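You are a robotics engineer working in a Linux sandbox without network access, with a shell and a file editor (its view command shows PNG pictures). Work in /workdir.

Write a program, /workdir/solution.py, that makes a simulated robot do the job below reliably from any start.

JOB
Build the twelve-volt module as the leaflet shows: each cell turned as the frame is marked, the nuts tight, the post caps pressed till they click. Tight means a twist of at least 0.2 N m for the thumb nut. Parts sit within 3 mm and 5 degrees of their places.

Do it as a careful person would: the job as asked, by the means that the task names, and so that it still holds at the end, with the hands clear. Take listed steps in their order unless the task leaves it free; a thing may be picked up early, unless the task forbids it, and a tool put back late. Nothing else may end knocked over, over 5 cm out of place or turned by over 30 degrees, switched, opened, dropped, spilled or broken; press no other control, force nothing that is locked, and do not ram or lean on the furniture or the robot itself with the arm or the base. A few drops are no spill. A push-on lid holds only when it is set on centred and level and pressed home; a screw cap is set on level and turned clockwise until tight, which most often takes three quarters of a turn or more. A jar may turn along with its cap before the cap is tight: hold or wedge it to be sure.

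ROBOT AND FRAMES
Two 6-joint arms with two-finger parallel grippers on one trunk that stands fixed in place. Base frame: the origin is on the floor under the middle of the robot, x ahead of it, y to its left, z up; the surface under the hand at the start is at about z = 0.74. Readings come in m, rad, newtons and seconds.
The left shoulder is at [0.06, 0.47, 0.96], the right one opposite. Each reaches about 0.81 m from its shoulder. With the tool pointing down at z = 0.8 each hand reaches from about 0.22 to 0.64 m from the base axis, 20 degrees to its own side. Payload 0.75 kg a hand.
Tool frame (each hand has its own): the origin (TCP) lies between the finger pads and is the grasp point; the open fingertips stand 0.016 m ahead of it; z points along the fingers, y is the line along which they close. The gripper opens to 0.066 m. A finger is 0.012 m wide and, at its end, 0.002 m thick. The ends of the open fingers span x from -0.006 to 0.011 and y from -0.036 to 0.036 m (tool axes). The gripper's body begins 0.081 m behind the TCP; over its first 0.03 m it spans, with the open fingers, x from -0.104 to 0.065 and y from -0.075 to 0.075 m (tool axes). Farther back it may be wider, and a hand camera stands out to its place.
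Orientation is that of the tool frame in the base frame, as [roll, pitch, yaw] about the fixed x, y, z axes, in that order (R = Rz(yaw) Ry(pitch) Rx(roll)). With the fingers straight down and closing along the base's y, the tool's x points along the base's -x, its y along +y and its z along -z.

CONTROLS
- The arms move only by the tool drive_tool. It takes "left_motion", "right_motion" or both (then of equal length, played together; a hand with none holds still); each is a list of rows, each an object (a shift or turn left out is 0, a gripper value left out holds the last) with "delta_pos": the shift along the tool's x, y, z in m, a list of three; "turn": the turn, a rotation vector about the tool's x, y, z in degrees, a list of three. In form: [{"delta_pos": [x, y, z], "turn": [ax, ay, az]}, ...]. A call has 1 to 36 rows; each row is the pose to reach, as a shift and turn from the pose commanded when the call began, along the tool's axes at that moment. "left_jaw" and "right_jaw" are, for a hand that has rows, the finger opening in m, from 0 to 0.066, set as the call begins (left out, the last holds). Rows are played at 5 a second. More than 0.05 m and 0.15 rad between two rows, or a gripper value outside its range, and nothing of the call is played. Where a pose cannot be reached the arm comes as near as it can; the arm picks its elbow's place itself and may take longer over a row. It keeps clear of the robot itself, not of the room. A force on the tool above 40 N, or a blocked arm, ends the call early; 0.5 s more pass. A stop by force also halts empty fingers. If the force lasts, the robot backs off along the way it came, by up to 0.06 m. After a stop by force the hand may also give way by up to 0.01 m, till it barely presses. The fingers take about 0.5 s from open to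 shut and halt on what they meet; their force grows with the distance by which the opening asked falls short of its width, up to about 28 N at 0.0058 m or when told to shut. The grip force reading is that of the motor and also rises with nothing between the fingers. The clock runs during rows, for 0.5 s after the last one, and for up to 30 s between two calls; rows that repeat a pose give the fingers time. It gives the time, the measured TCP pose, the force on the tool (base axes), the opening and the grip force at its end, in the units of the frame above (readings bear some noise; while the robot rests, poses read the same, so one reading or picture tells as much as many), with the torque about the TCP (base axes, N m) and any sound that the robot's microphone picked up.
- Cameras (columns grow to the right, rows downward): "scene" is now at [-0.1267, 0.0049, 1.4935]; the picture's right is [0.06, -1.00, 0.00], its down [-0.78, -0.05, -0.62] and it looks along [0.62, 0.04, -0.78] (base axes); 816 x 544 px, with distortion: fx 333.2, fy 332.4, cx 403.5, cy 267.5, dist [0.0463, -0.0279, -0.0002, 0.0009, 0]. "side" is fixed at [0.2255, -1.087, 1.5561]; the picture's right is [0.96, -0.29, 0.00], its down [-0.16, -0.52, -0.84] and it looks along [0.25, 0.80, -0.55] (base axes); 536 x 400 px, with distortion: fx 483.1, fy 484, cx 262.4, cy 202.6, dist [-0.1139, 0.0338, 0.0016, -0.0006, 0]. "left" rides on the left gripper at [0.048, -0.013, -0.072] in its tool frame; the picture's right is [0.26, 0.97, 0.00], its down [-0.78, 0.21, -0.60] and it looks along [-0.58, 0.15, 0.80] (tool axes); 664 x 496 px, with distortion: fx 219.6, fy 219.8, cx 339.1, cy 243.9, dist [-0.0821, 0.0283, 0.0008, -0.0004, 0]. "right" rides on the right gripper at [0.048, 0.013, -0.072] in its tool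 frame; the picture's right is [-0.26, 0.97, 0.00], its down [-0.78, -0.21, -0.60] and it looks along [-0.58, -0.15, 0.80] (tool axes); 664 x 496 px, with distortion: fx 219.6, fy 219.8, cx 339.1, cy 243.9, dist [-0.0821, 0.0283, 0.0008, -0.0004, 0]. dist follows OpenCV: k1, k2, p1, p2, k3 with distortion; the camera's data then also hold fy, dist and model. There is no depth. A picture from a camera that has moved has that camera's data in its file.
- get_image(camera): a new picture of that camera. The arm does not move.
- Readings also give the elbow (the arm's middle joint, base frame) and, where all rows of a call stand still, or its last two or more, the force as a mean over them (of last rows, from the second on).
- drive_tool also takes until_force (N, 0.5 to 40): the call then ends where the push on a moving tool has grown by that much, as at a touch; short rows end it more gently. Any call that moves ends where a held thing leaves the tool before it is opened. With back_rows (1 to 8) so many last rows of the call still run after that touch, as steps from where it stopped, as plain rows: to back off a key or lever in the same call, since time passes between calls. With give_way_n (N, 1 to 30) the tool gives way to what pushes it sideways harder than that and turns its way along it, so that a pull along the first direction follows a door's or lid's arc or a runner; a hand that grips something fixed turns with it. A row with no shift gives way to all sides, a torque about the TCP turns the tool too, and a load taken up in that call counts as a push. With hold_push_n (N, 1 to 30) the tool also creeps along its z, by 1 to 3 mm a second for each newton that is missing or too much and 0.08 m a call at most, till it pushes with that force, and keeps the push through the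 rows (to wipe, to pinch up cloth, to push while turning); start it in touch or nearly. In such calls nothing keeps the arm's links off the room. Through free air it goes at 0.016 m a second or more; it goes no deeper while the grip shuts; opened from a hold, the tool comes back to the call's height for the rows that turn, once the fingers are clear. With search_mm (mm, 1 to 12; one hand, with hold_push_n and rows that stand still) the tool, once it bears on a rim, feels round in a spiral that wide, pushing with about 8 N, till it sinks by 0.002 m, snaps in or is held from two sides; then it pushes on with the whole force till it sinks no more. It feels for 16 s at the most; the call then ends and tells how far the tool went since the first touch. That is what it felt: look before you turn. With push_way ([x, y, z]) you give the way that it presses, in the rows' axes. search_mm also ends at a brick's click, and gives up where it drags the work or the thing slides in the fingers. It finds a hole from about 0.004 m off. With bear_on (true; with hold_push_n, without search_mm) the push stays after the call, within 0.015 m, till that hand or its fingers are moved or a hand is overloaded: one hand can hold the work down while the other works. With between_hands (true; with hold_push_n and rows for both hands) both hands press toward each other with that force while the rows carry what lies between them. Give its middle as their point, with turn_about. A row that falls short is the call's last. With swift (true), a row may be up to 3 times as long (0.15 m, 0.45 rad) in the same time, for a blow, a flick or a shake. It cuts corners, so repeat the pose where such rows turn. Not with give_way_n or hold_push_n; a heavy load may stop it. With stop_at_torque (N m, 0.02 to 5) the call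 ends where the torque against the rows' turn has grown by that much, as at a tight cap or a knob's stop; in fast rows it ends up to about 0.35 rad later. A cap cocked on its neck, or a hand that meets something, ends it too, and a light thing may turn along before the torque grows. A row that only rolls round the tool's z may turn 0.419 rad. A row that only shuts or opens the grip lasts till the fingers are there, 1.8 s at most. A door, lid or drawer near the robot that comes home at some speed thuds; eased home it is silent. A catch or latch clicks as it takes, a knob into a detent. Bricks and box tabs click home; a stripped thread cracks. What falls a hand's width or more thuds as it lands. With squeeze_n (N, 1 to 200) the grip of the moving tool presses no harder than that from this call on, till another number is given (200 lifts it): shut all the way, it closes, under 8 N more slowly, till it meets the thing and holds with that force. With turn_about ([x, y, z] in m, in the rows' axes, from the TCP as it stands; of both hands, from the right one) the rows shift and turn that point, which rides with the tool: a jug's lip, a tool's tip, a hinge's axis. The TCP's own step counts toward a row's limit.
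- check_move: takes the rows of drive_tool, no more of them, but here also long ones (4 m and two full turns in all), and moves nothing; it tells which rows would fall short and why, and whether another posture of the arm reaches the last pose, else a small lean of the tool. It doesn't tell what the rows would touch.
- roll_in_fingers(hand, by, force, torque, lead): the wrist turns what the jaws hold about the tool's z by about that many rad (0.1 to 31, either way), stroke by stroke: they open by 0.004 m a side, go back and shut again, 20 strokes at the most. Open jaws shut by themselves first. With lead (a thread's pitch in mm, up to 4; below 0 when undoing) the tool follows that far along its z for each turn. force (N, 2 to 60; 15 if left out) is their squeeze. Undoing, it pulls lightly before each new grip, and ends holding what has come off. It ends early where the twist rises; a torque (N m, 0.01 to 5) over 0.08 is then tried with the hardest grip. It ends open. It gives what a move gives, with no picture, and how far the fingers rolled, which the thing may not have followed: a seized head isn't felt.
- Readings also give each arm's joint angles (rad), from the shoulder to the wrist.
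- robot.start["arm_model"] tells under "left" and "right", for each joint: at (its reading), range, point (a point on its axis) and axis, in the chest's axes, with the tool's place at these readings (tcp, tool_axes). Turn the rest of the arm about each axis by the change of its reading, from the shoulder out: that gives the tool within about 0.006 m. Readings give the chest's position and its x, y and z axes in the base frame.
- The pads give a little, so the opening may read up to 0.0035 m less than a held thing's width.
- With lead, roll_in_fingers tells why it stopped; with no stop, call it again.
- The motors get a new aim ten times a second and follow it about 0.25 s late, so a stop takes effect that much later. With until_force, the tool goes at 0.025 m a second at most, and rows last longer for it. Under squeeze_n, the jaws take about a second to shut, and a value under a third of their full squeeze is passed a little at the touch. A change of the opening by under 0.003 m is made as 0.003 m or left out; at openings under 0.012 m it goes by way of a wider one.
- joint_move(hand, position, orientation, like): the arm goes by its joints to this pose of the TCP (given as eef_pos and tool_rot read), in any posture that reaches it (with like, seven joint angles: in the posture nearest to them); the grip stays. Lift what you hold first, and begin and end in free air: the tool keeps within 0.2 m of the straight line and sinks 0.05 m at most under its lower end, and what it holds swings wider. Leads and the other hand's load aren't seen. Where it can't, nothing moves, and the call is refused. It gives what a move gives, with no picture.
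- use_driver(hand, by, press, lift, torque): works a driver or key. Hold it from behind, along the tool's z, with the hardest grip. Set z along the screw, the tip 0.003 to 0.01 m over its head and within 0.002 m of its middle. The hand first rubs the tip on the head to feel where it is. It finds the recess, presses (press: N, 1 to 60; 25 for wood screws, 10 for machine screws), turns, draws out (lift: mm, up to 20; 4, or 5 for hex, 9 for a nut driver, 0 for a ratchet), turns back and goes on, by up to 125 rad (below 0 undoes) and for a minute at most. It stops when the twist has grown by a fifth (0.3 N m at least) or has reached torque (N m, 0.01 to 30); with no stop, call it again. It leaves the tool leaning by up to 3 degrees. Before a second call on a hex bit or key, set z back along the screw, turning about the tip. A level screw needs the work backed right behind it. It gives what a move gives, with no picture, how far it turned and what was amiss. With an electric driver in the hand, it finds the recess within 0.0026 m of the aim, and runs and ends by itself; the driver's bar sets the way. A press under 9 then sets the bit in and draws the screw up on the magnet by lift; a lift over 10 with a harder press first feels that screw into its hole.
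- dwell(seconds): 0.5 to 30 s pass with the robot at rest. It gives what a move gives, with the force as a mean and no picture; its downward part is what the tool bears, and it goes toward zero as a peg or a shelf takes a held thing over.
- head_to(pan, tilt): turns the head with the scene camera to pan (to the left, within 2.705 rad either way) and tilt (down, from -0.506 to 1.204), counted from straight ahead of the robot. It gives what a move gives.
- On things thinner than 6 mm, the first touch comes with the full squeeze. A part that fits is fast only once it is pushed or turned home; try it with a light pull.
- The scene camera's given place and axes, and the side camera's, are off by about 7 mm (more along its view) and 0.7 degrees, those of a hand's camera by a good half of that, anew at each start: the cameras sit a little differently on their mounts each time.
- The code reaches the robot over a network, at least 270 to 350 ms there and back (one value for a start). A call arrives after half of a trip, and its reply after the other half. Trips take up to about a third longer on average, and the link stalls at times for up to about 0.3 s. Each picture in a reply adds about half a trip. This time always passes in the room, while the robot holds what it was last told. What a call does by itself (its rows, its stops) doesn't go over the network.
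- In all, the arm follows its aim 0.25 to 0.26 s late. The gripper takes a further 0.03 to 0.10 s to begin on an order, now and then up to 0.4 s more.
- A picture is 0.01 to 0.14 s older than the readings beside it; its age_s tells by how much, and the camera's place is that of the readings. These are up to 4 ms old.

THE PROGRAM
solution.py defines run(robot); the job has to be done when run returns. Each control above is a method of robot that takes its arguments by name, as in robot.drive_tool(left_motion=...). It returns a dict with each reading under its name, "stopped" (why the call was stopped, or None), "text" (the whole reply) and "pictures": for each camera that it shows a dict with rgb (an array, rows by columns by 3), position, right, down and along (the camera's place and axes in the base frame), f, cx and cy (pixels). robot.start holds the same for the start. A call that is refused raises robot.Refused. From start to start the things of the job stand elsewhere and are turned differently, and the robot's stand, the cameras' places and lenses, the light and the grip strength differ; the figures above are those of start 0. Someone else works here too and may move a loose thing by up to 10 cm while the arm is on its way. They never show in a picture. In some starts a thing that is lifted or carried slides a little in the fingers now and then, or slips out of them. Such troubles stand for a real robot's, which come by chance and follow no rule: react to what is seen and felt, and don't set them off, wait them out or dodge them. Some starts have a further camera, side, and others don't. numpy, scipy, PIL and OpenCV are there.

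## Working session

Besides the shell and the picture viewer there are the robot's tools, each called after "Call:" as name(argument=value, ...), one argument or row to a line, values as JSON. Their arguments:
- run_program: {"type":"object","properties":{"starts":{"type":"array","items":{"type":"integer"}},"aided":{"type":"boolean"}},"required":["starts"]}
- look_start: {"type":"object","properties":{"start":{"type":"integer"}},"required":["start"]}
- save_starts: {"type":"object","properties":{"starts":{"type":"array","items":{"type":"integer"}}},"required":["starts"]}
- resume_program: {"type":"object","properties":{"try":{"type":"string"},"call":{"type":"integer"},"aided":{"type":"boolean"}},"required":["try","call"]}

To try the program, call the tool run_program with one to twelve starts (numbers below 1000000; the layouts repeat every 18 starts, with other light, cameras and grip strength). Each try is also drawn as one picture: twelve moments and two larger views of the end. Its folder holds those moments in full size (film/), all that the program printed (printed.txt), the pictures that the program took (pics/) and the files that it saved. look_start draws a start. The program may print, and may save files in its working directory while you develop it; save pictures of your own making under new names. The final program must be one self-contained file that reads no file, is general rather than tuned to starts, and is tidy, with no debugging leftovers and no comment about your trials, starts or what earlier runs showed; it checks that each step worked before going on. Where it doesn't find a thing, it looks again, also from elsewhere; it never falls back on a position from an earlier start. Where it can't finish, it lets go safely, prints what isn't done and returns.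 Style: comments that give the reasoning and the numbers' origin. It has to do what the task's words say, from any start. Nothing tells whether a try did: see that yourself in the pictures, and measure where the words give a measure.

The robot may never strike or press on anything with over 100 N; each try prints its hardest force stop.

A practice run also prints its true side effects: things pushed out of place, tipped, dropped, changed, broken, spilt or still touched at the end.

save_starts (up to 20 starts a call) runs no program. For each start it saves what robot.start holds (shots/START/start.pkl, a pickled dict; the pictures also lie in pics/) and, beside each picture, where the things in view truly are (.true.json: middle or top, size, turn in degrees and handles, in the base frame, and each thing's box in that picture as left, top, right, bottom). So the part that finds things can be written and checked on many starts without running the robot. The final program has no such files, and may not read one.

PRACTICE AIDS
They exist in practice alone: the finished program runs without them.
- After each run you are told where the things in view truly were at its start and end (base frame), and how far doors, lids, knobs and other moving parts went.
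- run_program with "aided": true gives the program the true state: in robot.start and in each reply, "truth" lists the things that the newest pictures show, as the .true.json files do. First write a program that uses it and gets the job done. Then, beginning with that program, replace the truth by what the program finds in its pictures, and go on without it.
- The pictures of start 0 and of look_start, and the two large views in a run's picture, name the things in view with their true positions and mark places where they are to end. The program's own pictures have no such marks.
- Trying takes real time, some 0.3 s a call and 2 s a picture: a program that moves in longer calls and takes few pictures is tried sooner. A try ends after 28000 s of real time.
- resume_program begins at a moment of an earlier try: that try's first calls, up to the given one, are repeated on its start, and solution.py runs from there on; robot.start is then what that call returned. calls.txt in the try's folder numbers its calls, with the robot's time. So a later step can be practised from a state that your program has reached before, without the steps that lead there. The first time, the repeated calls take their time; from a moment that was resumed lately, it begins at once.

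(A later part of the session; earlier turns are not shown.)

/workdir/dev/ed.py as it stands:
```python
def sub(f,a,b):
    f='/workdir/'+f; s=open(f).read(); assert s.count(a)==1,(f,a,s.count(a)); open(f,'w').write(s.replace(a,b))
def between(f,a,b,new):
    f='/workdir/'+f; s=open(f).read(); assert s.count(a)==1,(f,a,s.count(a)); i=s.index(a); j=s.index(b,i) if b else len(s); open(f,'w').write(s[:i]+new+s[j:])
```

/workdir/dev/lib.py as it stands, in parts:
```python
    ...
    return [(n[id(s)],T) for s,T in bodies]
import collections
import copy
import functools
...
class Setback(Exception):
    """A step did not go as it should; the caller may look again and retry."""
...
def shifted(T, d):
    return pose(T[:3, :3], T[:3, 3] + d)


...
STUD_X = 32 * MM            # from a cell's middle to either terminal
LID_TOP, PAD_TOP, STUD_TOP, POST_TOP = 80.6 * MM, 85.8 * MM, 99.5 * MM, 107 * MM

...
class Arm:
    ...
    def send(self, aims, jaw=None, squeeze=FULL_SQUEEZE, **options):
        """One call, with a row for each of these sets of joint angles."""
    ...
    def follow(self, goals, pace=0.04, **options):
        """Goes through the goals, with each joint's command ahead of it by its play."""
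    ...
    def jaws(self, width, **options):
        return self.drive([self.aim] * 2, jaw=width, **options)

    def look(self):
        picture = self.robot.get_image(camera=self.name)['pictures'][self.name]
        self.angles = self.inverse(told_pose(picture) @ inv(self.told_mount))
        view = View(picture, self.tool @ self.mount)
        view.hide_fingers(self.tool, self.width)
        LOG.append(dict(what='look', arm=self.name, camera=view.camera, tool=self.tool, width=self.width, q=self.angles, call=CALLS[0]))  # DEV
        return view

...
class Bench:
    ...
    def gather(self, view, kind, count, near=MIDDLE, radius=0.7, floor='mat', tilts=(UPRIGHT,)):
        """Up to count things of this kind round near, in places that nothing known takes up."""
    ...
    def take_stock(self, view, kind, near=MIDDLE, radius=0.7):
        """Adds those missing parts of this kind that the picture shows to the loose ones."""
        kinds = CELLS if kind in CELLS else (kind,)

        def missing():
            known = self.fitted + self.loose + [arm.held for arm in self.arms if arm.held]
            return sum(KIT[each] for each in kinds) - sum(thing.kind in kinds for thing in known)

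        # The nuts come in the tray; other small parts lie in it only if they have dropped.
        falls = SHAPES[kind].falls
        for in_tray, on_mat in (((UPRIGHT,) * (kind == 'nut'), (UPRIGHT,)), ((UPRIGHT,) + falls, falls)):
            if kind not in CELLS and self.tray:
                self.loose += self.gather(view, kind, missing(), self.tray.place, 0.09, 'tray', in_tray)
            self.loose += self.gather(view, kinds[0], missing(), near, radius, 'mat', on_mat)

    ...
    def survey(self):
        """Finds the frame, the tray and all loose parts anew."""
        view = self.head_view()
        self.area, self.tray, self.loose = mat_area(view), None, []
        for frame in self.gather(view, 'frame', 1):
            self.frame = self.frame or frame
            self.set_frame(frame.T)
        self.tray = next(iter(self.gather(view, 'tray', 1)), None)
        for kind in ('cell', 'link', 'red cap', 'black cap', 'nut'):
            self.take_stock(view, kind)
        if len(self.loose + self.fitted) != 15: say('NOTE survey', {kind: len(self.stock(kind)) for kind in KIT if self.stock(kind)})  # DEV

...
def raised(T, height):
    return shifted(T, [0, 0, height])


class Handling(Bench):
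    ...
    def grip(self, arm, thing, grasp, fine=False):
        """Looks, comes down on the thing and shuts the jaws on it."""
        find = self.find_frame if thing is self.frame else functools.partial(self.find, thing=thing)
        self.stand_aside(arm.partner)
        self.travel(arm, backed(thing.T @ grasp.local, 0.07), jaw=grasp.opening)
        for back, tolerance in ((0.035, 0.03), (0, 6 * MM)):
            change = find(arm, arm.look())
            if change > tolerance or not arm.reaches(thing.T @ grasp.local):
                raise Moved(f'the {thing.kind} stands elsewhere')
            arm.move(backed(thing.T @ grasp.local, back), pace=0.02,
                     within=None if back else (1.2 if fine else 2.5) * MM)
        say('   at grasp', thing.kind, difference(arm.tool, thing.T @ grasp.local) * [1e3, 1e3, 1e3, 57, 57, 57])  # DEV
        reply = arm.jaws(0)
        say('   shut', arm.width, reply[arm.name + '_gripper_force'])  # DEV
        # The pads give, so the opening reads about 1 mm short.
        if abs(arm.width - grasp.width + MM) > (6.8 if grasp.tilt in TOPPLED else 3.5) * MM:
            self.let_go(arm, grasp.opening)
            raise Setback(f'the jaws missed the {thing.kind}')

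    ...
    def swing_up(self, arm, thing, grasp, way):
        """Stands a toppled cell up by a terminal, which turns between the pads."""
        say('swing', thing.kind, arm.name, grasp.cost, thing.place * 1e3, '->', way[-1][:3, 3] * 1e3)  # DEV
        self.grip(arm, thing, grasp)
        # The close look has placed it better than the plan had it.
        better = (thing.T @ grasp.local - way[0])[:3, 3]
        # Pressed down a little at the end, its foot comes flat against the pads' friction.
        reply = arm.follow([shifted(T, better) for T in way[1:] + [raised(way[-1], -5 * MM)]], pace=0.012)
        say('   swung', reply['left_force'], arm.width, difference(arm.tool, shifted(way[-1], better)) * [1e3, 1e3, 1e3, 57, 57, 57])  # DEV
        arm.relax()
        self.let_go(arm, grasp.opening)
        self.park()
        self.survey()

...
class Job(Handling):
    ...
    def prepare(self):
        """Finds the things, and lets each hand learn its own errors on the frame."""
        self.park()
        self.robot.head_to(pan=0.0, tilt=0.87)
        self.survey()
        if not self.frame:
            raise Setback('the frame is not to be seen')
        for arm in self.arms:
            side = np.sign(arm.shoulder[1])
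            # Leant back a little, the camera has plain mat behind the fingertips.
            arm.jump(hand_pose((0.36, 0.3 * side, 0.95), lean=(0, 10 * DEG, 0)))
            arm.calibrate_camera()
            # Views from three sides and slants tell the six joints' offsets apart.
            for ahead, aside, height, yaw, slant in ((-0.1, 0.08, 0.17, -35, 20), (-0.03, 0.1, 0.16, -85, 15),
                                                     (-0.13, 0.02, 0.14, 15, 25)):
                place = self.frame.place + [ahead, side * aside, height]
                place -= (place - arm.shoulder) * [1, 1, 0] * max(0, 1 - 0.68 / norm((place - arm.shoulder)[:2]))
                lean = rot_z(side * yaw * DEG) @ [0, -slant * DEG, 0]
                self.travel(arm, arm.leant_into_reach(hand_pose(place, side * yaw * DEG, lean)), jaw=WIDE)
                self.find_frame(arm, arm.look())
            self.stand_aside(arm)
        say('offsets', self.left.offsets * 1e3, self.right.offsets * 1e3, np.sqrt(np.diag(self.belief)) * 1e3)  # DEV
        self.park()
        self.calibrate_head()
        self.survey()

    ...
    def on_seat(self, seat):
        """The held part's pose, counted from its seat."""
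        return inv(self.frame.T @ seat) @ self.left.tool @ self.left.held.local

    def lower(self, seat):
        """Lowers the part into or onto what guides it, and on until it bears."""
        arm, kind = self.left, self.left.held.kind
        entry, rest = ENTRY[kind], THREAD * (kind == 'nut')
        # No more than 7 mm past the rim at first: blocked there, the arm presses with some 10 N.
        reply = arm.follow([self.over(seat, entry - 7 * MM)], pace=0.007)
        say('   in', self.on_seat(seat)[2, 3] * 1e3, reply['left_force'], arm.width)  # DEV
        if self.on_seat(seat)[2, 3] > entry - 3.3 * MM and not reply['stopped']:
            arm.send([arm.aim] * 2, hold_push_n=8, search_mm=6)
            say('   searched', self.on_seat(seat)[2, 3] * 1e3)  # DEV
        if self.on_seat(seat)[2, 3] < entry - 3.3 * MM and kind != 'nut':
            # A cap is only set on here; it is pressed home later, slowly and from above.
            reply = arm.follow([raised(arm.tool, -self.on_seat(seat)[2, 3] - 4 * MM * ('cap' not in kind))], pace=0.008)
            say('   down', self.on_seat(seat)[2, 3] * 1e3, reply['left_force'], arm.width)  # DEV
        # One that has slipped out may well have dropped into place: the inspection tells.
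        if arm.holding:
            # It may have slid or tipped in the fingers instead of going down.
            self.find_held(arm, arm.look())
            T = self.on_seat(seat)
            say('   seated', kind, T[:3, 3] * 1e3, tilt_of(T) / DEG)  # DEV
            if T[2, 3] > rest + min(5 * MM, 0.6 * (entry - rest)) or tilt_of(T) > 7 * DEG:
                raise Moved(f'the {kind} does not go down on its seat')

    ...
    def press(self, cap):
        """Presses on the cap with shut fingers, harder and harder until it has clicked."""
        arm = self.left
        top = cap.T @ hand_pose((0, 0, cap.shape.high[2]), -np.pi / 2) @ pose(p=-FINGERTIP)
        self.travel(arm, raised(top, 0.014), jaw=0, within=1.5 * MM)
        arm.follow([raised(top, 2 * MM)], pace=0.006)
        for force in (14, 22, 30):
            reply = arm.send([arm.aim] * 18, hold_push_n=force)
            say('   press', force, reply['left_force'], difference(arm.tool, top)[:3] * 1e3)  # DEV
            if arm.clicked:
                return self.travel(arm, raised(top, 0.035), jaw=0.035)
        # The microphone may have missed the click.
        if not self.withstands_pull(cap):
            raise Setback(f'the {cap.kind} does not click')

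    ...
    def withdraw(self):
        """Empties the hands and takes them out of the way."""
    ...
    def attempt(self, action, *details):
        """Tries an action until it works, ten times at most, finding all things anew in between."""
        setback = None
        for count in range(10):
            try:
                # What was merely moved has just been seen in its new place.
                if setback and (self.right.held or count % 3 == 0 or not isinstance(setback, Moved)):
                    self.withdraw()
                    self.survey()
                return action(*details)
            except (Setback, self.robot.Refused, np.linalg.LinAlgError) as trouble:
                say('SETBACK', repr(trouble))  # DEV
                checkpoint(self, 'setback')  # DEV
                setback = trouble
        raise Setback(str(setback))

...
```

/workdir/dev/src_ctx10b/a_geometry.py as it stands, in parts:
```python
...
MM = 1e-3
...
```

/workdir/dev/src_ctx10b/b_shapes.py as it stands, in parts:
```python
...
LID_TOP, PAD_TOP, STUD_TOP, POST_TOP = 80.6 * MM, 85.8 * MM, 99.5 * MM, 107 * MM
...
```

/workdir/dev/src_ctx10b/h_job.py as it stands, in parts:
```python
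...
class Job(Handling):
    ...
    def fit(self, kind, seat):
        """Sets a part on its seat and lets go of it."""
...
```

```bash
cd /workdir; cat src/c_view.py; sed -n 1,66p src/d_search.py
```

```text
# ------------------------------------------------------------------ pictures

class View:
    """One picture, with the pose of its camera in whatever frame the caller works in."""

    def __init__(self, picture, camera=None):
        self.rgb = np.asarray(picture['rgb'])
        self.size = np.array(self.rgb.shape[1::-1])
        self.focal = np.array([picture['f'], picture.get('fy', picture['f'])])
        self.centre = np.array([picture['cx'], picture['cy']])
        self.dist = np.array(picture.get('dist', np.zeros(5)), float)
        self.camera = told_pose(picture) if camera is None else camera
        self.colour = cv2.GaussianBlur(opponent(self.rgb), (0, 0), 0.6)
        self.hidden = np.zeros(self.rgb.shape[:2], np.uint8)
        self.codes = None

    @property
    def eye(self):
        return self.camera[:3, 3]

    def distort(self, xy):
        k1, k2, p1, p2, k3 = self.dist
        x, y = xy[..., 0], xy[..., 1]
        r = x * x + y * y
        g = 1 + r * (k1 + r * (k2 + r * k3))
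        return np.stack([x * g + 2 * p1 * x * y + p2 * (r + 2 * x * x),
                         y * g + p1 * (r + 2 * y * y) + 2 * p2 * x * y], -1)

    def project(self, points):
        c = apply(inv(self.camera), points)
        xy = c[..., :2] / np.maximum(c[..., 2:], 1e-4)
        # The lens model holds only within the picture; farther out it goes on straight.
        excess = np.maximum(norm(xy)[..., None] / 2.2, 1)
        return self.distort(xy / excess) * np.minimum(excess, 20) * self.focal + self.centre

    def rays(self, uv):
        want = (np.asarray(uv, float) - self.centre) / self.focal
        xy = want.copy()
        for _ in range(10):
            xy += 0.8 * (want - self.distort(xy))
        d = np.concatenate([xy, np.ones_like(xy[..., :1])], -1) @ self.camera[:3, :3].T
        return d / norm(d)[..., None]

    def on_plane(self, uv, z):
        d = self.rays(uv)
        return self.eye + d * ((z - self.eye[2]) / d[..., 2])[..., None]

    def shows(self, uv):
        """Which of these pixels lie in the picture and beside the fingers."""
        k = np.clip(np.round(uv), 0, self.size - 1).astype(int)
        inside = ((uv > 2) & (uv < self.size - 3)).all(-1)
        return inside & (self.hidden[k[..., 1], k[..., 0]] == 0)

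    def hide_fingers(self, tool, width, margin=2):
        """Marks the pixels that the fingers cover, with a margin in pixels."""
        self.hidden[:] = 0
        for side, corners in itertools.product((-1, 1), FINGER):
            c = apply(inv(self.camera) @ tool, (corners + [0, width / 2, 0]) * [1, side, 1])
            c[:, 2] = np.maximum(c[:, 2], 2 * MM)
            rim = c[ConvexHull(c[:, :2] / c[:, 2:]).vertices]
            rim = np.linspace(rim, np.roll(rim, -1, 0), 12, axis=1).reshape(-1, 3)
            uv = self.project(apply(self.camera, rim))
            cv2.fillPoly(self.hidden, [np.int32(np.round(uv))], 1)
        self.hidden = cv2.dilate(self.hidden, np.ones((2 * margin + 1,) * 2, np.uint8))

    def sample(self, uv):
        uv = np.float32(uv)
        return cv2.remap(self.colour, uv[..., 0], uv[..., 1], cv2.INTER_LINEAR,
                         borderMode=cv2.BORDER_REPLICATE)


def told_pose(picture):
    axes = np.c_[picture['right'], picture['down'], picture['along']]
    return pose(Rotation.from_matrix(axes).as_matrix(), picture['position'])


def cast(bodies, eye, rays, floor='mat'):
    """Nearest hit among (shape, pose) pairs: distance, material, expected colour and index."""
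    reach, which = np.full(len(rays), np.inf), np.full(len(rays), -1)
    material, level = np.full(len(rays), MATERIAL[floor]), np.ones(len(rays))
    for k, (shape, T) in enumerate(bodies):
        t, m, z = shape.cast(apply(inv(T), eye), rays @ T[:3, :3], T[2, :3])
        hit = t < reach
        reach[hit], material[hit], level[hit], which[hit] = t[hit], m[hit], z[hit], k
    level = np.where(level > 0.55, level, 0)[:, None]     # a steep face is lit like an upright one
    return reach, material, PALETTE[material, 0] * level + PALETTE[material, 1] * (1 - level), which


class Fit:
    """A fitted pose with its 6 x 6 covariance, and how well the picture bears it out."""

    def __init__(self, T, covariance=np.eye(6), support=0.0, count=0):
        self.T, self.covariance, self.support, self.count = T, covariance, support, count


HALF_PROFILE = 4            # pixels to either side of an edge that are compared


def edge_profiles(view, own, others, floor):
    """The visible edge points of the bodies own, and the colour steps expected across each."""
    points, tangents = [], []
    for shape, T in own:
        p, t = shape.outline(apply(inv(T), view.eye), T[2, :3])
        points.append(apply(T, p))
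        tangents.append(t @ T[:3, :3].T)
    points, tangents = np.concatenate(points), np.concatenate(tangents)
    uv = view.project(points)
    run = view.project(points + MM * tangents) - uv
    across = run[:, ::-1] * [1, -1] / (norm(run)[:, None] + 1e-9)
    distance = norm(points - view.eye)
    # An edge that is seen nearly end on keeps fewer of its points.
    share = norm(run) / (MM * view.focal[0] / distance)
    keep = 1.4 * share > np.arange(1, len(uv) + 1) * 0.618 % 1
    keep &= view.shows(uv + 3 * across) & view.shows(uv - 3 * across)
    first = cast(own + others, view.eye, (points - view.eye) / distance[:, None])[0]
    keep &= first > distance - 0.8 * MM
    points, uv, across = points[keep], uv[keep], across[keep]
    steps = np.arange(-HALF_PROFILE, HALF_PROFILE) + .5
    rays = view.rays(uv[:, None] + steps[:, None] * across[:, None]).reshape(-1, 3)
    colour = cast(own + others, view.eye, rays, floor)[2].reshape(len(uv), len(steps), 3)
    keep = norm(colour[:, HALF_PROFILE] - colour[:, HALF_PROFILE - 1]) > 18
    # Shadow and glare change how bright one side is against the other, so three ratios are tried.
    light = np.array([1, 1 / 1.5, 1.5])[:, None, None, None] ** np.sign(steps)[:, None]
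    # Spread each step as the lens does, and trust the edge itself more than its neighbours.
    k = np.arange(1 - HALF_PROFILE, HALF_PROFILE)
    spread = np.exp(-.5 * (k[:, None] - k) ** 2) * np.exp(-.5 * (k / 2.5) ** 2)
    slopes = spread @ np.diff(light * colour[keep], axis=2)
    slopes /= np.sqrt((slopes ** 2).sum((2, 3), keepdims=True))
    return points[keep], uv[keep], across[keep], slopes


def edge_matches(view, uv, across, slopes, span):
    """For each edge point, strength and likeness of the picture's step at shifts up to span."""
    steps = np.arange(-HALF_PROFILE - span, HALF_PROFILE + span) + .5
    seen = np.diff(view.sample(uv[:, None] + steps[:, None] * across[:, None]), axis=1)
    windows = np.lib.stride_tricks.sliding_window_view(seen, slopes.shape[2], axis=1)
    strength = np.einsum('nsck,hnkc,h->hns', windows, slopes, [1, .85, .85]).max(0)
    # The 6 is the level of the cameras' grain: fainter steps count for little.
    likeness = strength / np.sqrt((windows ** 2).sum((2, 3)) + 6 ** 2)
    free = view.shows(uv[:, None] + np.arange(-span, span + 1)[:, None] * across[:, None])
    return strength, np.where(free, likeness, 0)


def jostle(view, T, parts, radius, swing, others=(), floor='mat'):
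    """The pose on a grid of shifts and turns round T whose edges the picture shows best."""
    own = [(shape, T @ local) for shape, local in parts]
    points, _, across, slopes = edge_profiles(view, own, list(others), floor)
    if len(points) < 8:
        return T
    some = slice(0, None, len(points) // 120 + 1)
    arm, across, step = points[some] - T[:3, 3], across[some], slopes[0, some, HALF_PROFILE - 1]
    pixel = norm(points - view.eye).mean() / view.focal[0]
    fine = max(pixel, radius / 7)
    ticks = fine * np.arange(-int(radius / fine), int(radius / fine) + 1)
    shifts = np.array([(x, y, 0) for x in ticks for y in ticks])
    turns = np.linspace(-swing, swing, 2 * int(swing * norm(arm[:, :2]).max() / fine) + 1)
    turns, half = turns - turns.mean(), max(1.2, 0.8 * fine / pixel) * across
    scores = []
    for turn in turns:
        uv = view.project(T[:3, 3] + shifts[:, None] + arm @ rot_z(turn).T)
        seen = view.sample(uv + half) - view.sample(uv - half)
        likeness = (seen * step).sum(2) / norm(step) / np.hypot(norm(seen), 20)
        scores.append((np.clip(likeness, 0, 1) ** 2 * view.shows(uv)).sum(1))
    turn, shift = np.unravel_index(np.argmax(scores), np.shape(scores))
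    return nudged(T, np.r_[shifts[shift], 0, 0, turns[turn]])


def refine(view, T, parts, spread, others=(), floor='mat', spans=(6, 3, 2), prior=None):
    """Fits the pose T of parts [(shape, pose on T)] to the edges in the picture.

    spread holds the standard deviations of the prior pose (T unless given), in the order of
    difference(), or is its covariance. others are bodies that hide them or lie behind them.
    """
    prior = T if prior is None else prior
    spread = np.asarray(spread, float)
    belief = np.linalg.inv(spread) if spread.ndim == 2 else np.diag(spread ** -2)
    fit = Fit(T, np.linalg.inv(belief))
    for span in spans:
        own = [(shape, T @ local) for shape, local in parts]
        points, uv, across, slopes = edge_profiles(view, own, list(others), floor)
        if len(points) < 8:
            return Fit(T, np.linalg.inv(belief))
        strength, likeness = edge_matches(view, uv, across, slopes, span + 1)
        # Every peak along the search line is a candidate for the edge.
        before, here, after = strength[:, :-2], strength[:, 1:-1], strength[:, 2:]
        merit = np.where((here >= before) & (here > after), np.clip(likeness[:, 1:-1], 0, 1) ** 3, 0)
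        curve = np.minimum(before - 2 * here + after, -1e-6)
        places = np.arange(-span, span + 1) + np.clip((before - after) / (2 * curve), -.5, .5)
        arm = points - T[:3, 3]
        moves = [np.tile(a, (len(arm), 1)) for a in np.eye(3)] + [np.cross(a, arm) for a in np.eye(3)]
        J = np.stack([((view.project(points + 1e-5 * m) - uv) * across).sum(1) for m in moves], 1) / 1e-5
        off, step = difference(T, prior), np.zeros(6)
        # Neighbouring points share their errors, so all together count as some 40 of 0.5 px.
        worth = min(1, 40 / len(points)) / 0.5 ** 2
        for width in np.geomspace(max(span / 1.5, 1), max(span / 5, .7), 6):
            share = merit * np.exp(-.5 * ((places - (J @ step)[:, None]) / width) ** 2)
            total = share.sum(1)
            weight = total / (total + 0.08)
            aim = (share * places).sum(1) / (total + 1e-9)
            known = worth * (J.T * weight) @ J + belief
            step = np.linalg.solve(known, worth * (J.T * weight) @ aim - belief @ off)
        T = nudged(T, step)
        close = (merit * (np.abs(places - (J @ step)[:, None]) < 1.3)).max(1) > 0.5 ** 3
        fit = Fit(T, np.linalg.inv(known), close.mean(), len(points))
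        fit.debug = (uv + across * (J @ step)[:, None], close, uv + across * aim[:, None], points, across, weight)
    return fit


# ------------------------------------------------------------------ spotting parts by colour

def tones(rgb):
    """Log brightness and two shares of colour, which shadows leave nearly alone."""
    o = opponent(rgb)
    level = o[..., :1] + 15
    return np.concatenate([np.log(level), o[..., 1:] / level], -1)


def colour_table():
    """For each material and each colour (5 bits a channel): how well they agree, 0 to 1."""
    seen = tones(np.indices((32, 32, 32)).reshape(3, -1).T * 8 + 4)
    table = []
    for top, side in tones(list(COLOURS.values())):
        shade = np.clip(seen[:, 0], min(top[0], side[0]), max(top[0], side[0]))
        hue = (top[1:] + side[1:]) / 2
        strength = norm(hue)
        off = seen[:, 1:] - hue
        # Blur and glare wash a colour out, so its strength varies more than its hue.
        along = off @ hue / max(strength, 1e-6)
        miss = (((seen[:, 0] - shade) / .25) ** 2 + (along / (.09 + .25 * strength)) ** 2
                + ((off ** 2).sum(1) - along ** 2) / (.09 + .08 * strength) ** 2)
        table.append(np.exp(-.5 * miss))
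    return np.float32(table)


AGREEMENT = colour_table()


def colour_codes(view):
    """Each pixel's place in AGREEMENT, after the mat has set brightness and colour cast."""
    if view.codes is None:
        sparse = view.rgb[::5, ::5].reshape(-1, 3)
        _, red, blue = tones(sparse).T
        mat = sparse[(red < -.2) & (red > -.8) & (np.abs(blue) < .2)]
        gain = (85, 148, 118) / np.median(mat, 0) if len(mat) > 200 else 1
        level = np.minimum(view.rgb * np.float32(gain / 8), 31).astype(np.int32)
        view.codes = level[..., 0] << 10 | level[..., 1] << 5 | level[..., 2]
    return view.codes


def resemblance(view, shape, R, places, floor='mat'):
    """For each place: how well the colours there agree with the part, turned by R, 0 to 1.

    The floor's colour is expected round the part, unless floor is None.
    """
    codes, scores = colour_codes(view), np.zeros(len(places))
    x, y, z = ((view.eye - places) @ R - (shape.low + shape.high) / 2).T
    aspects = np.c_[np.round(np.arctan2(y, x) / DEG / 20) * 20,
                    np.round(np.arctan2(z, np.hypot(x, y)) / DEG / 15) * 15]
    for aspect in np.unique(aspects, axis=0):
        these = (aspects == aspect).all(1)
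        total = weights = 0
        for points, weight, what in shape.patches(*aspect):
            if what is None and floor is None:
                continue
            uv = view.project(places[these, None] + points @ R.T)
            k = np.clip(np.round(uv), 0, view.size - 1).astype(int)
            agree = AGREEMENT[MATERIAL[floor] if what is None else what, codes[k[..., 1], k[..., 0]]]
            # A point that can't be seen counts neither for the part nor much against it. The
            # mean is geometric, so that every colour has to be there, the small ones too.
            total += weight * np.log(np.where(view.shows(uv), agree, 0.3).mean(1) + 0.02)
            weights += weight
        scores[these] = np.exp(total / weights) - 0.02
    return scores
```

```bash
cd /workdir; cat > dev/lint.py <<'E'
"""unused names in the final file"""
import ast,sys,re,collections
s=open(sys.argv[1]).read(); t=ast.parse(s)
loads=collections.Counter(n.id for n in ast.walk(t) if isinstance(n,ast.Name) and isinstance(n.ctx,ast.Load))
attrs=collections.Counter(n.attr for n in ast.walk(t) if isinstance(n,ast.Attribute) and isinstance(n.ctx,ast.Load))
for n in ast.walk(t):
    if isinstance(n,(ast.FunctionDef,ast.ClassDef)) and not loads[n.name] and not attrs[n.name] and n.name not in('run','__init__'): print('unused def',n.name)
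    if isinstance(n,ast.Attribute) and isinstance(n.ctx,ast.Store) and not attrs[n.attr]: print('unread attr',n.attr,n.lineno)
    if isinstance(n,ast.FunctionDef):
        L={m.id for m in ast.walk(n) if isinstance(m,ast.Name) and isinstance(m.ctx,ast.Load)}
        for m in ast.walk(n):
            if isinstance(m,ast.Name) and isinstance(m.ctx,ast.Store) and m.id not in L and m.id!='_': print('unused local',n.name,m.id,m.lineno)
        for a in n.args.args:
            if a.arg not in L and a.arg!='self': print('unused arg',n.name,a.arg)
for n in t.body:
    if isinstance(n,ast.Assign):
        for m in ast.walk(n):
            if isinstance(m,ast.Name) and isinstance(m.ctx,ast.Store) and not loads[m.id]: print('unused global',m.id)
    if isinstance(n,(ast.Import,ast.ImportFrom)):
        for a in n.names:
            if not loads[a.asname or a.name]: print('unused import',a.name)
import builtins
defined={n.id for n in ast.walk(t) if isinstance(n,ast.Name) and isinstance(n.ctx,ast.Store)}|{n.name for n in ast.walk(t) if isinstance(n,(ast.FunctionDef,ast.ClassDef,ast.ExceptHandler))}|{a.arg for n in ast.walk(t) if isinstance(n,ast.arguments) for a in n.args+[x for x in (n.vararg,n.kwarg) if x]}|{a.asname or a.name for n in ast.walk(t) if isinstance(n,(ast.Import,ast.ImportFrom)) for a in n.names}|set(dir(builtins))
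print('undefined',set(loads)-defined)
print('long',[i+1 for i,l in enumerate(s.split('\n')) if len(l)>int(sys.argv[2])])
E
python3 dev/lint.py /tmp/final.py 120
```

```text
unused local grip reply 1611
unused local swing_up reply 1700
unused arg swinging_moves keep_clear
unused local press reply 2122
unused global LID_TOP
undefined {'within'}
long [1192, 1298, 1305, 1309, 1341, 1364, 1427, 1654, 1742, 1766, 1883, 1891, 1898, 1914, 1952]
```

```bash
cd /workdir/dev; python3 - <<'E'
from ed import *
a,b,c,d,e,f,g,h=['src/'+n+'.py' for n in 'a_geometry b_shapes c_view d_search e_arm f_bench g_handling h_job'.split()]
sub(a,"import collections\n",'''"""Builds the twelve-volt module: four cells, three links, six thumb nuts and two post caps.

Things are found by their colours and placed by fitting models of the parts to the edges in the
pictures: first from the head, then from the hand that is about to take them. The arms' readings
are off by millimetres and degrees, so each hand learns its own errors on the frame, and each
part is steered onto its seat by pictures that show both the part and the seat.

The left hand does all the fitting. The frame is slid into its reach first, and the right hand
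passes on what lies on the right. Each step is checked by sight, the nuts also by their torque
and the caps by their click; a step that fails is tried again after a new look at everything.

Lengths are in metres and angles in radians, unless said otherwise.
"""
import collections
''')
sub(b,"LID_TOP, PAD_TOP, STUD_TOP, POST_TOP = 80.6 * MM, 85.8 * MM, 99.5 * MM, 107 * MM","PAD_TOP, STUD_TOP, POST_TOP = 85.8 * MM, 99.5 * MM, 107 * MM     # the terminals, over a cell's foot")
sub(g,"""        reply = arm.jaws(0)
        say('   shut', arm.width, reply[arm.name + '_gripper_force'])  # DEV
""","""        arm.jaws(0)
        say('   shut', arm.width)  # DEV
""")
sub(g,"        reply = arm.follow([shifted(T, better)","        arm.follow([shifted(T, better)")
sub(g,"say('   swung', reply['left_force'], arm.width","say('   swung', arm.width")
sub(h,"            reply = arm.follow([raised(arm.tool, -self.on_seat","            arm.follow([raised(arm.tool, -self.on_seat")
sub(h,"say('   down', self.on_seat(seat)[2, 3] * 1e3, reply['left_force'], arm.width)","say('   down', self.on_seat(seat)[2, 3] * 1e3, arm.width)")
sub(h,"            reply = arm.send([arm.aim] * 18, hold_push_n=force)","            arm.send([arm.aim] * 18, hold_push_n=force)")
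sub(h,"say('   press', force, reply['left_force'], difference","say('   press', force, difference")
sub(h,"""        self.robot.head_to(pan=0.0, tilt=0.87)
        self.survey()
        if not self.frame:
            raise Setback('the frame is not to be seen')
""","""        # The mat fills the view at a tilt of 0.87; the other ones are for a second look.
        for pan, tilt in ((0.0, 0.87), (0.25, 0.75), (-0.25, 1.0)):
            self.robot.head_to(pan=pan, tilt=tilt)
            self.survey()
            if self.frame:
                break
        else:
            raise Setback('the frame is not to be seen')
""")
sub(f,"""        self.tray = next(iter(self.gather(view, 'tray', 1)), None)
        for kind in ('cell',""","""        for kind in ('cell',""")
sub(f,"""        # The nuts come in the tray; other""","""        self.tray = self.tray or next(iter(self.gather(view, 'tray', 1, near, radius)), None)
        # The nuts come in the tray; other""")
sub(h,"""            except (Setback, self.robot.Refused, np.linalg.LinAlgError) as trouble:
""","""            # A ValueError is how a fit ends on a picture that holds nothing to fit.
            except (Setback, self.robot.Refused, ValueError) as trouble:
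""")
sub(h,"""        try:
            self.withdraw()
        except (Setback, self.robot.Refused) as trouble:
""","""        try:
            self.attempt(self.withdraw)
        except Setback as trouble:
""")
E
cd ..; for f in src/*.py; do grep -n '.\{113,\}' $f | grep -v "# DEV" | sed "s#^#${f:4:1}:#"; done
```

```text
b:295:    s = Shape(spacing=2.5, key=('sleeve', (0, 0, 14)), period=np.pi, falls=(SIDE, BACK), core=('sleeve', (-8, 0, 12)))
c:205:        fit.debug = (uv + across * (J @ step)[:, None], close, uv + across * aim[:, None], points, across, weight)
f:114:                   spot(view, SHAPES[kind], near, radius, count=2 * count + 2, floor=floor, area=self.area, tilt=tilt)]
f:119:        for score, thing in sorted((rate(view, kind, T, floor, parts) for T in spotted), key=lambda pair: -pair[0]):
f:125:            free &= cast([(part.shape, part.T) for part in self.fitted], view.eye, sight[None] / norm(sight))[0][0] > norm(sight)
f:237:        for radius, swing, doubtful in ((0.03, 15 * DEG, enough + 0.12 * (thing is not self.frame)), (0.14, np.pi, enough)):
f:244:                      if colour > 0.1 and all(norm(other.place - T[:3, 3]) > 0.02 for other in self.loose if other is not thing)]
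f:248:                fit = refine(view, T, parts, self.doubt(arm, T, 6 * MM, 5 * DEG), others, thing.floor, spans=(12, 7, 4, 2))
f:282:                     np.repeat([1.0 * MM, 0.2 * DEG], 3), self.bodies(*cells) + arm.load(), spans=(3, 2)) if cells else None
f:291:        fits = [refine(view, shifted(thing.T, [0, 0, lift]), [(thing.shape, np.eye(4))], spread, self.bodies(thing))
f:308:        for slide, pitch, span in [(0, 0, 4)] + list(itertools.product((0, 7 * MM), np.array([0, 12, -12, 26, -26]) * DEG, [12])):
f:310:            fit = refine(view, start, [(thing.shape.crown, np.eye(4))], doubt, self.bodies(), spans=(span, 6, 3, 2),
g:5:FINGER_POINTS = np.concatenate([edge_points(corners, spacing * MM) for corners, spacing in zip(FINGER, (5, 12, 12))])
g:47:                        for height, yaws, width, cost in ((7, ALONG_X, 19, 0), (8, ALONG_Y, 16, 15)) for spin in (0, 15, -15)],
g:55:    **{(kind, UPRIGHT): [Grip((x, 0, 71), ALONG_Y, 34, 2 * abs(x)) for x in (0, -12, 12, -24, 24)] for kind in CELLS},
g:75:        return np.concatenate([apply(inv(rest) @ backed(rest @ self.local, d), points) for d in (0, 0.02, 0.04, 0.06)])
g:186:            for cell in [thing for thing in self.loose if thing.kind in CELLS and norm(thing.place - middle) < radius]:
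g:256:        places = np.array(list(itertools.product(np.arange(0.28, 0.6, 0.02), np.arange(-0.1, 0.72, 0.02), [TABLE])))
g:258:        places = places[(norm(places - self.left.shoulder) < 0.62) & (depth_in(self.area, places) > half + margin)]
g:277:            poses = [thing.shape.laid(grasp.then, place, yaw * DEG) for yaw in range(0, 360, 90 if thing.kind in CELLS else 15)]
g:286:                if (all(map(arm.reaches, arm.line(lifted, raised(T @ grasp.local, 0.06), 0.05))) if turning(grasp)
g:360:        arc = [start @ pose(rot([-side * share * tilt_of(start), 0, 0]), edge) @ pose(p=-edge) for share in shares]
g:367:            way = [T @ grasp.local @ pose(rot_y(share * slip), PAD) @ pose(p=-PAD) for share, T in zip(shares, poses)]
g:371:                yield cost, np.concatenate(swept), lambda plan=(arm, thing, grasp, way): functools.partial(self.swing_up, *plan)
g:382:                way = [upright(*p, yaw) for p, yaw in zip(points, yaw_of(thing.T) + np.linspace(0, turn, len(points)))]
g:395:            regrasps = [grasp for grasp in grasps_of(thing.kind, UPRIGHT) if from_above(grasp) and arm.reaches(way[-1] @ grasp.local, 0.018)]
g:396:            fitting = (grasp for grasp in options if all(arm.reaches(T @ grasp.local, 6 * MM) for T in way[::-2]))
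g:398:                hand = [apply(T, grasp.approach) for T in (way[0], way[-1])] + [apply(way[-1], regrasps[0].approach)]
g:409:        moves = self.swinging_moves if thing.tilt in TOPPLED else self.drawing_moves if heavy else self.carrying_moves
h:14:    + [('red cap', upright(NEAR, SLOTS[0], FLOOR + PAD_TOP)), ('black cap', upright(NEAR, SLOTS[3], FLOOR + PAD_TOP))])
h:48:                place -= (place - arm.shoulder) * [1, 1, 0] * max(0, 1 - 0.68 / norm((place - arm.shoulder)[:2]))
h:76:            return np.array([np.maximum(box.low[:2] - (cage - moves[:, None]), cage - moves[:, None] - box.high[:2]).max(2).min()
h:84:            if not self.workable(goal, 0.018) or outline[:, 1].min() < 0.04 or depth_in(self.area, outline).min() < 0.012:
h:91:                    cost = norm(np.diff(stops, axis=0)).sum() + sum(0.3 if thing.kind in CELLS else 0.1 for thing in blocking)
h:106:            blocking = [thing for thing in self.loose if 'cap' in thing.kind and thing.place[1] < 0.1] + blocking
h:107:            blocking += [cell for cell in self.stock(STEPS[0][0]) if not lifts(self.left, cell.kind, cell.place, 6 * MM)]
h:112:            options = [(arm, grasp, list(itertools.takewhile(lambda T: arm.reaches(T @ grasp.local, 0.006), way)))
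h:149:            stock = sorted(self.stock(kind), key=lambda thing: norm(thing.place - self.left.shoulder) + (thing.tilt != UPRIGHT))
```

```bash
cd /workdir; ls; wc -l src/*.py; grep -n '.\{121,\}' src/*.py | grep -v "# DEV" | cut -c1-260
```

```text
__pycache__
build.py
dev
pics
runs
shots
solution.py
src
start0
summ.py
   118 src/a_geometry.py
   366 src/b_shapes.py
   208 src/c_view.py
   113 src/d_search.py
   279 src/e_arm.py
   326 src/f_bench.py
   441 src/g_handling.py
   425 src/h_job.py
  2276 total
src/f_bench.py:125:            free &= cast([(part.shape, part.T) for part in self.fitted], view.eye, sight[None] / norm(sight))[0][0] > norm(sight)
src/f_bench.py:237:        for radius, swing, doubtful in ((0.03, 15 * DEG, enough + 0.12 * (thing is not self.frame)), (0.14, np.pi, enough)):
src/f_bench.py:244:                      if colour > 0.1 and all(norm(other.place - T[:3, 3]) > 0.02 for other in self.loose if other is not thing)]
src/f_bench.py:248:                fit = refine(view, T, parts, self.doubt(arm, T, 6 * MM, 5 * DEG), others, thing.floor, spans=(12, 7, 4, 2))
src/f_bench.py:282:                     np.repeat([1.0 * MM, 0.2 * DEG], 3), self.bodies(*cells) + arm.load(), spans=(3, 2)) if cells else None
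src/f_bench.py:308:        for slide, pitch, span in [(0, 0, 4)] + list(itertools.product((0, 7 * MM), np.array([0, 12, -12, 26, -26]) * DEG, [12])):
src/g_handling.py:47:                        for height, yaws, width, cost in ((7, ALONG_X, 19, 0), (8, ALONG_Y, 16, 15)) for spin in (0, 15, -15)],
src/g_handling.py:277:            poses = [thing.shape.laid(grasp.then, place, yaw * DEG) for yaw in range(0, 360, 90 if thing.kind in CELLS else 15)]
src/g_handling.py:371:                yield cost, np.concatenate(swept), lambda plan=(arm, thing, grasp, way): functools.partial(self.swing_up, *plan)
src/g_handling.py:395:            regrasps = [grasp for grasp in grasps_of(thing.kind, UPRIGHT) if from_above(grasp) and arm.reaches(way[-1] @ grasp.local, 0.018)]
src/h_job.py:76:            return np.array([np.maximum(box.low[:2] - (cage - moves[:, None]), cage - moves[:, None] - box.high[:2]).max(2).min()
src/h_job.py:84:            if not self.workable(goal, 0.018) or outline[:, 1].min() < 0.04 or depth_in(self.area, outline).min() < 0.012:
src/h_job.py:91:                    cost = norm(np.diff(stops, axis=0)).sum() + sum(0.3 if thing.kind in CELLS else 0.1 for thing in blocking)
src/h_job.py:107:            blocking += [cell for cell in self.stock(STEPS[0][0]) if not lifts(self.left, cell.kind, cell.place, 6 * MM)]
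src/h_job.py:149:            stock = sorted(self.stock(kind), key=lambda thing: norm(thing.place - self.left.shoulder) + (thing.tilt != UPRIGHT))
```

```bash
cd /workdir; cat build.py; cat dev/ed.py; cat dev/main1.py dev/full.py | head -80
```

```text
"""build.py -> dev/lib.py ; build.py dev extra.py... -> dev solution ; build.py final -> final solution"""
import glob,sys,re
src=''.join(open(f).read() for f in sorted(glob.glob('/workdir/src/*.py')))
dev=open('/workdir/dev/devtools.py').read()
open('/workdir/dev/lib.py','w').write(dev+src)
if len(sys.argv)>1:
    if sys.argv[1]=='final':
        out=''.join(l.replace('# FINAL ','') for l in src.splitlines(True) if '.debug' not in l and '# DEV' not in l)
    else:
        out=dev+src+''.join(open(f).read() for f in sys.argv[2:])
    open('/workdir/solution.py','w').write(out.rstrip()+'\n')
def sub(f,a,b):
    f='/workdir/'+f; s=open(f).read(); assert s.count(a)==1,(f,a,s.count(a)); open(f,'w').write(s.replace(a,b))
def between(f,a,b,new):
    f='/workdir/'+f; s=open(f).read(); assert s.count(a)==1,(f,a,s.count(a)); i=s.index(a); j=s.index(b,i) if b else len(s); open(f,'w').write(s[:i]+new+s[j:])
def snapshot(job):
    th=job.things()+[a.held for a in job.arms if a.held]
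    ix=lambda t: None if t is None else th.index(t)
    return dict(things=[dict(t.__dict__) for t in th], frame=ix(job.frame), tray=ix(job.tray), loose=[ix(t) for t in job.loose], fitted=[ix(t) for t in job.fitted],
        job={k:v for k,v in job.__dict__.items() if k not in('robot','left','right','arms','frame','tray','loose','fitted')},
        arms=[({k:(v.__dict__ if k=='grasp' and v else v) for k,v in a.__dict__.items() if k not in('robot','held','partner')},ix(a.held)) for a in job.arms], call=CALLS[0])
def restore(robot,d):
    job=Job.__new__(Job); job.robot=robot; job.__dict__.update(d['job']); th=[]; job.__dict__.setdefault('ghosts',[]); job.__dict__.setdefault('head_error',pose(p=d['job'].get('scene_shift',np.zeros(3)))); job.__dict__.setdefault('done',len(d['fitted']))
    for t in d['things']: x=Thing.__new__(Thing); x.__dict__.update(t); th.append(x); x.__dict__.setdefault('turned',0.0); x.__dict__.setdefault('floor','tray' if x.kind=='nut' and x.place[1]<-.03 else 'mat')
    g=lambda i: None if i is None else th[i]
    job.frame,job.tray,job.loose,job.fitted=g(d['frame']),g(d['tray']),[g(i) for i in d['loose']],[g(i) for i in d['fitted']]; arms=[]
    for a,h in d['arms']: x=Arm.__new__(Arm); x.__dict__.update(a); x.robot=robot; x.held=g(h); x.__dict__.setdefault('clicked',False); x.__dict__.setdefault('squeeze',200); x.__dict__.setdefault('gripped',x.held and x.held.local); x.__dict__.setdefault('grasp',None); arms.append(x)
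    for x in arms:
        if x.grasp: g=Grasp.__new__(Grasp); g.tilt=g.then=UPRIGHT; g.__dict__.update(x.grasp); x.grasp=g
    job.left,job.right=job.arms=tuple(arms); job.left.partner,job.right.partner=job.right,job.left; CALLS[0]=d['call']
    return job
def checkpoint(job,tag):
    if not SAY[0]: return
    pickle.dump(snapshot(job),open('ck_%d.pkl'%CALLS[0],'wb')); say('CHECKPOINT',tag,len(job.fitted))
def truth_now(job,kinds=None):
    return [(t['name'][:9],t['centre'],t['yaw'],t['tilt']) for t in job.robot.truth or [] if not kinds or any(k in t['name'] for k in kinds)]
RESUME=None
def harness(robot,body):
    import base64,zlib
    SAY[0]=open('say.txt','w'); spy=Spy(robot)
    try:
        job=restore(spy,pickle.loads(zlib.decompress(base64.b64decode(RESUME)))) if RESUME else Job(spy)
        if RESUME and 'left_eef_pos' in robot.start:
            for a in job.arms: a.note(robot.start)
        body(job); print('ended well at',CLOCK[0],CALLS[0])
    except BaseException as e:
        say(traceback.format_exc()); print('FAILED',repr(e)[:200],CLOCK[0],CALLS[0])
    dump()
def run(robot): harness(robot,Job.build)
```

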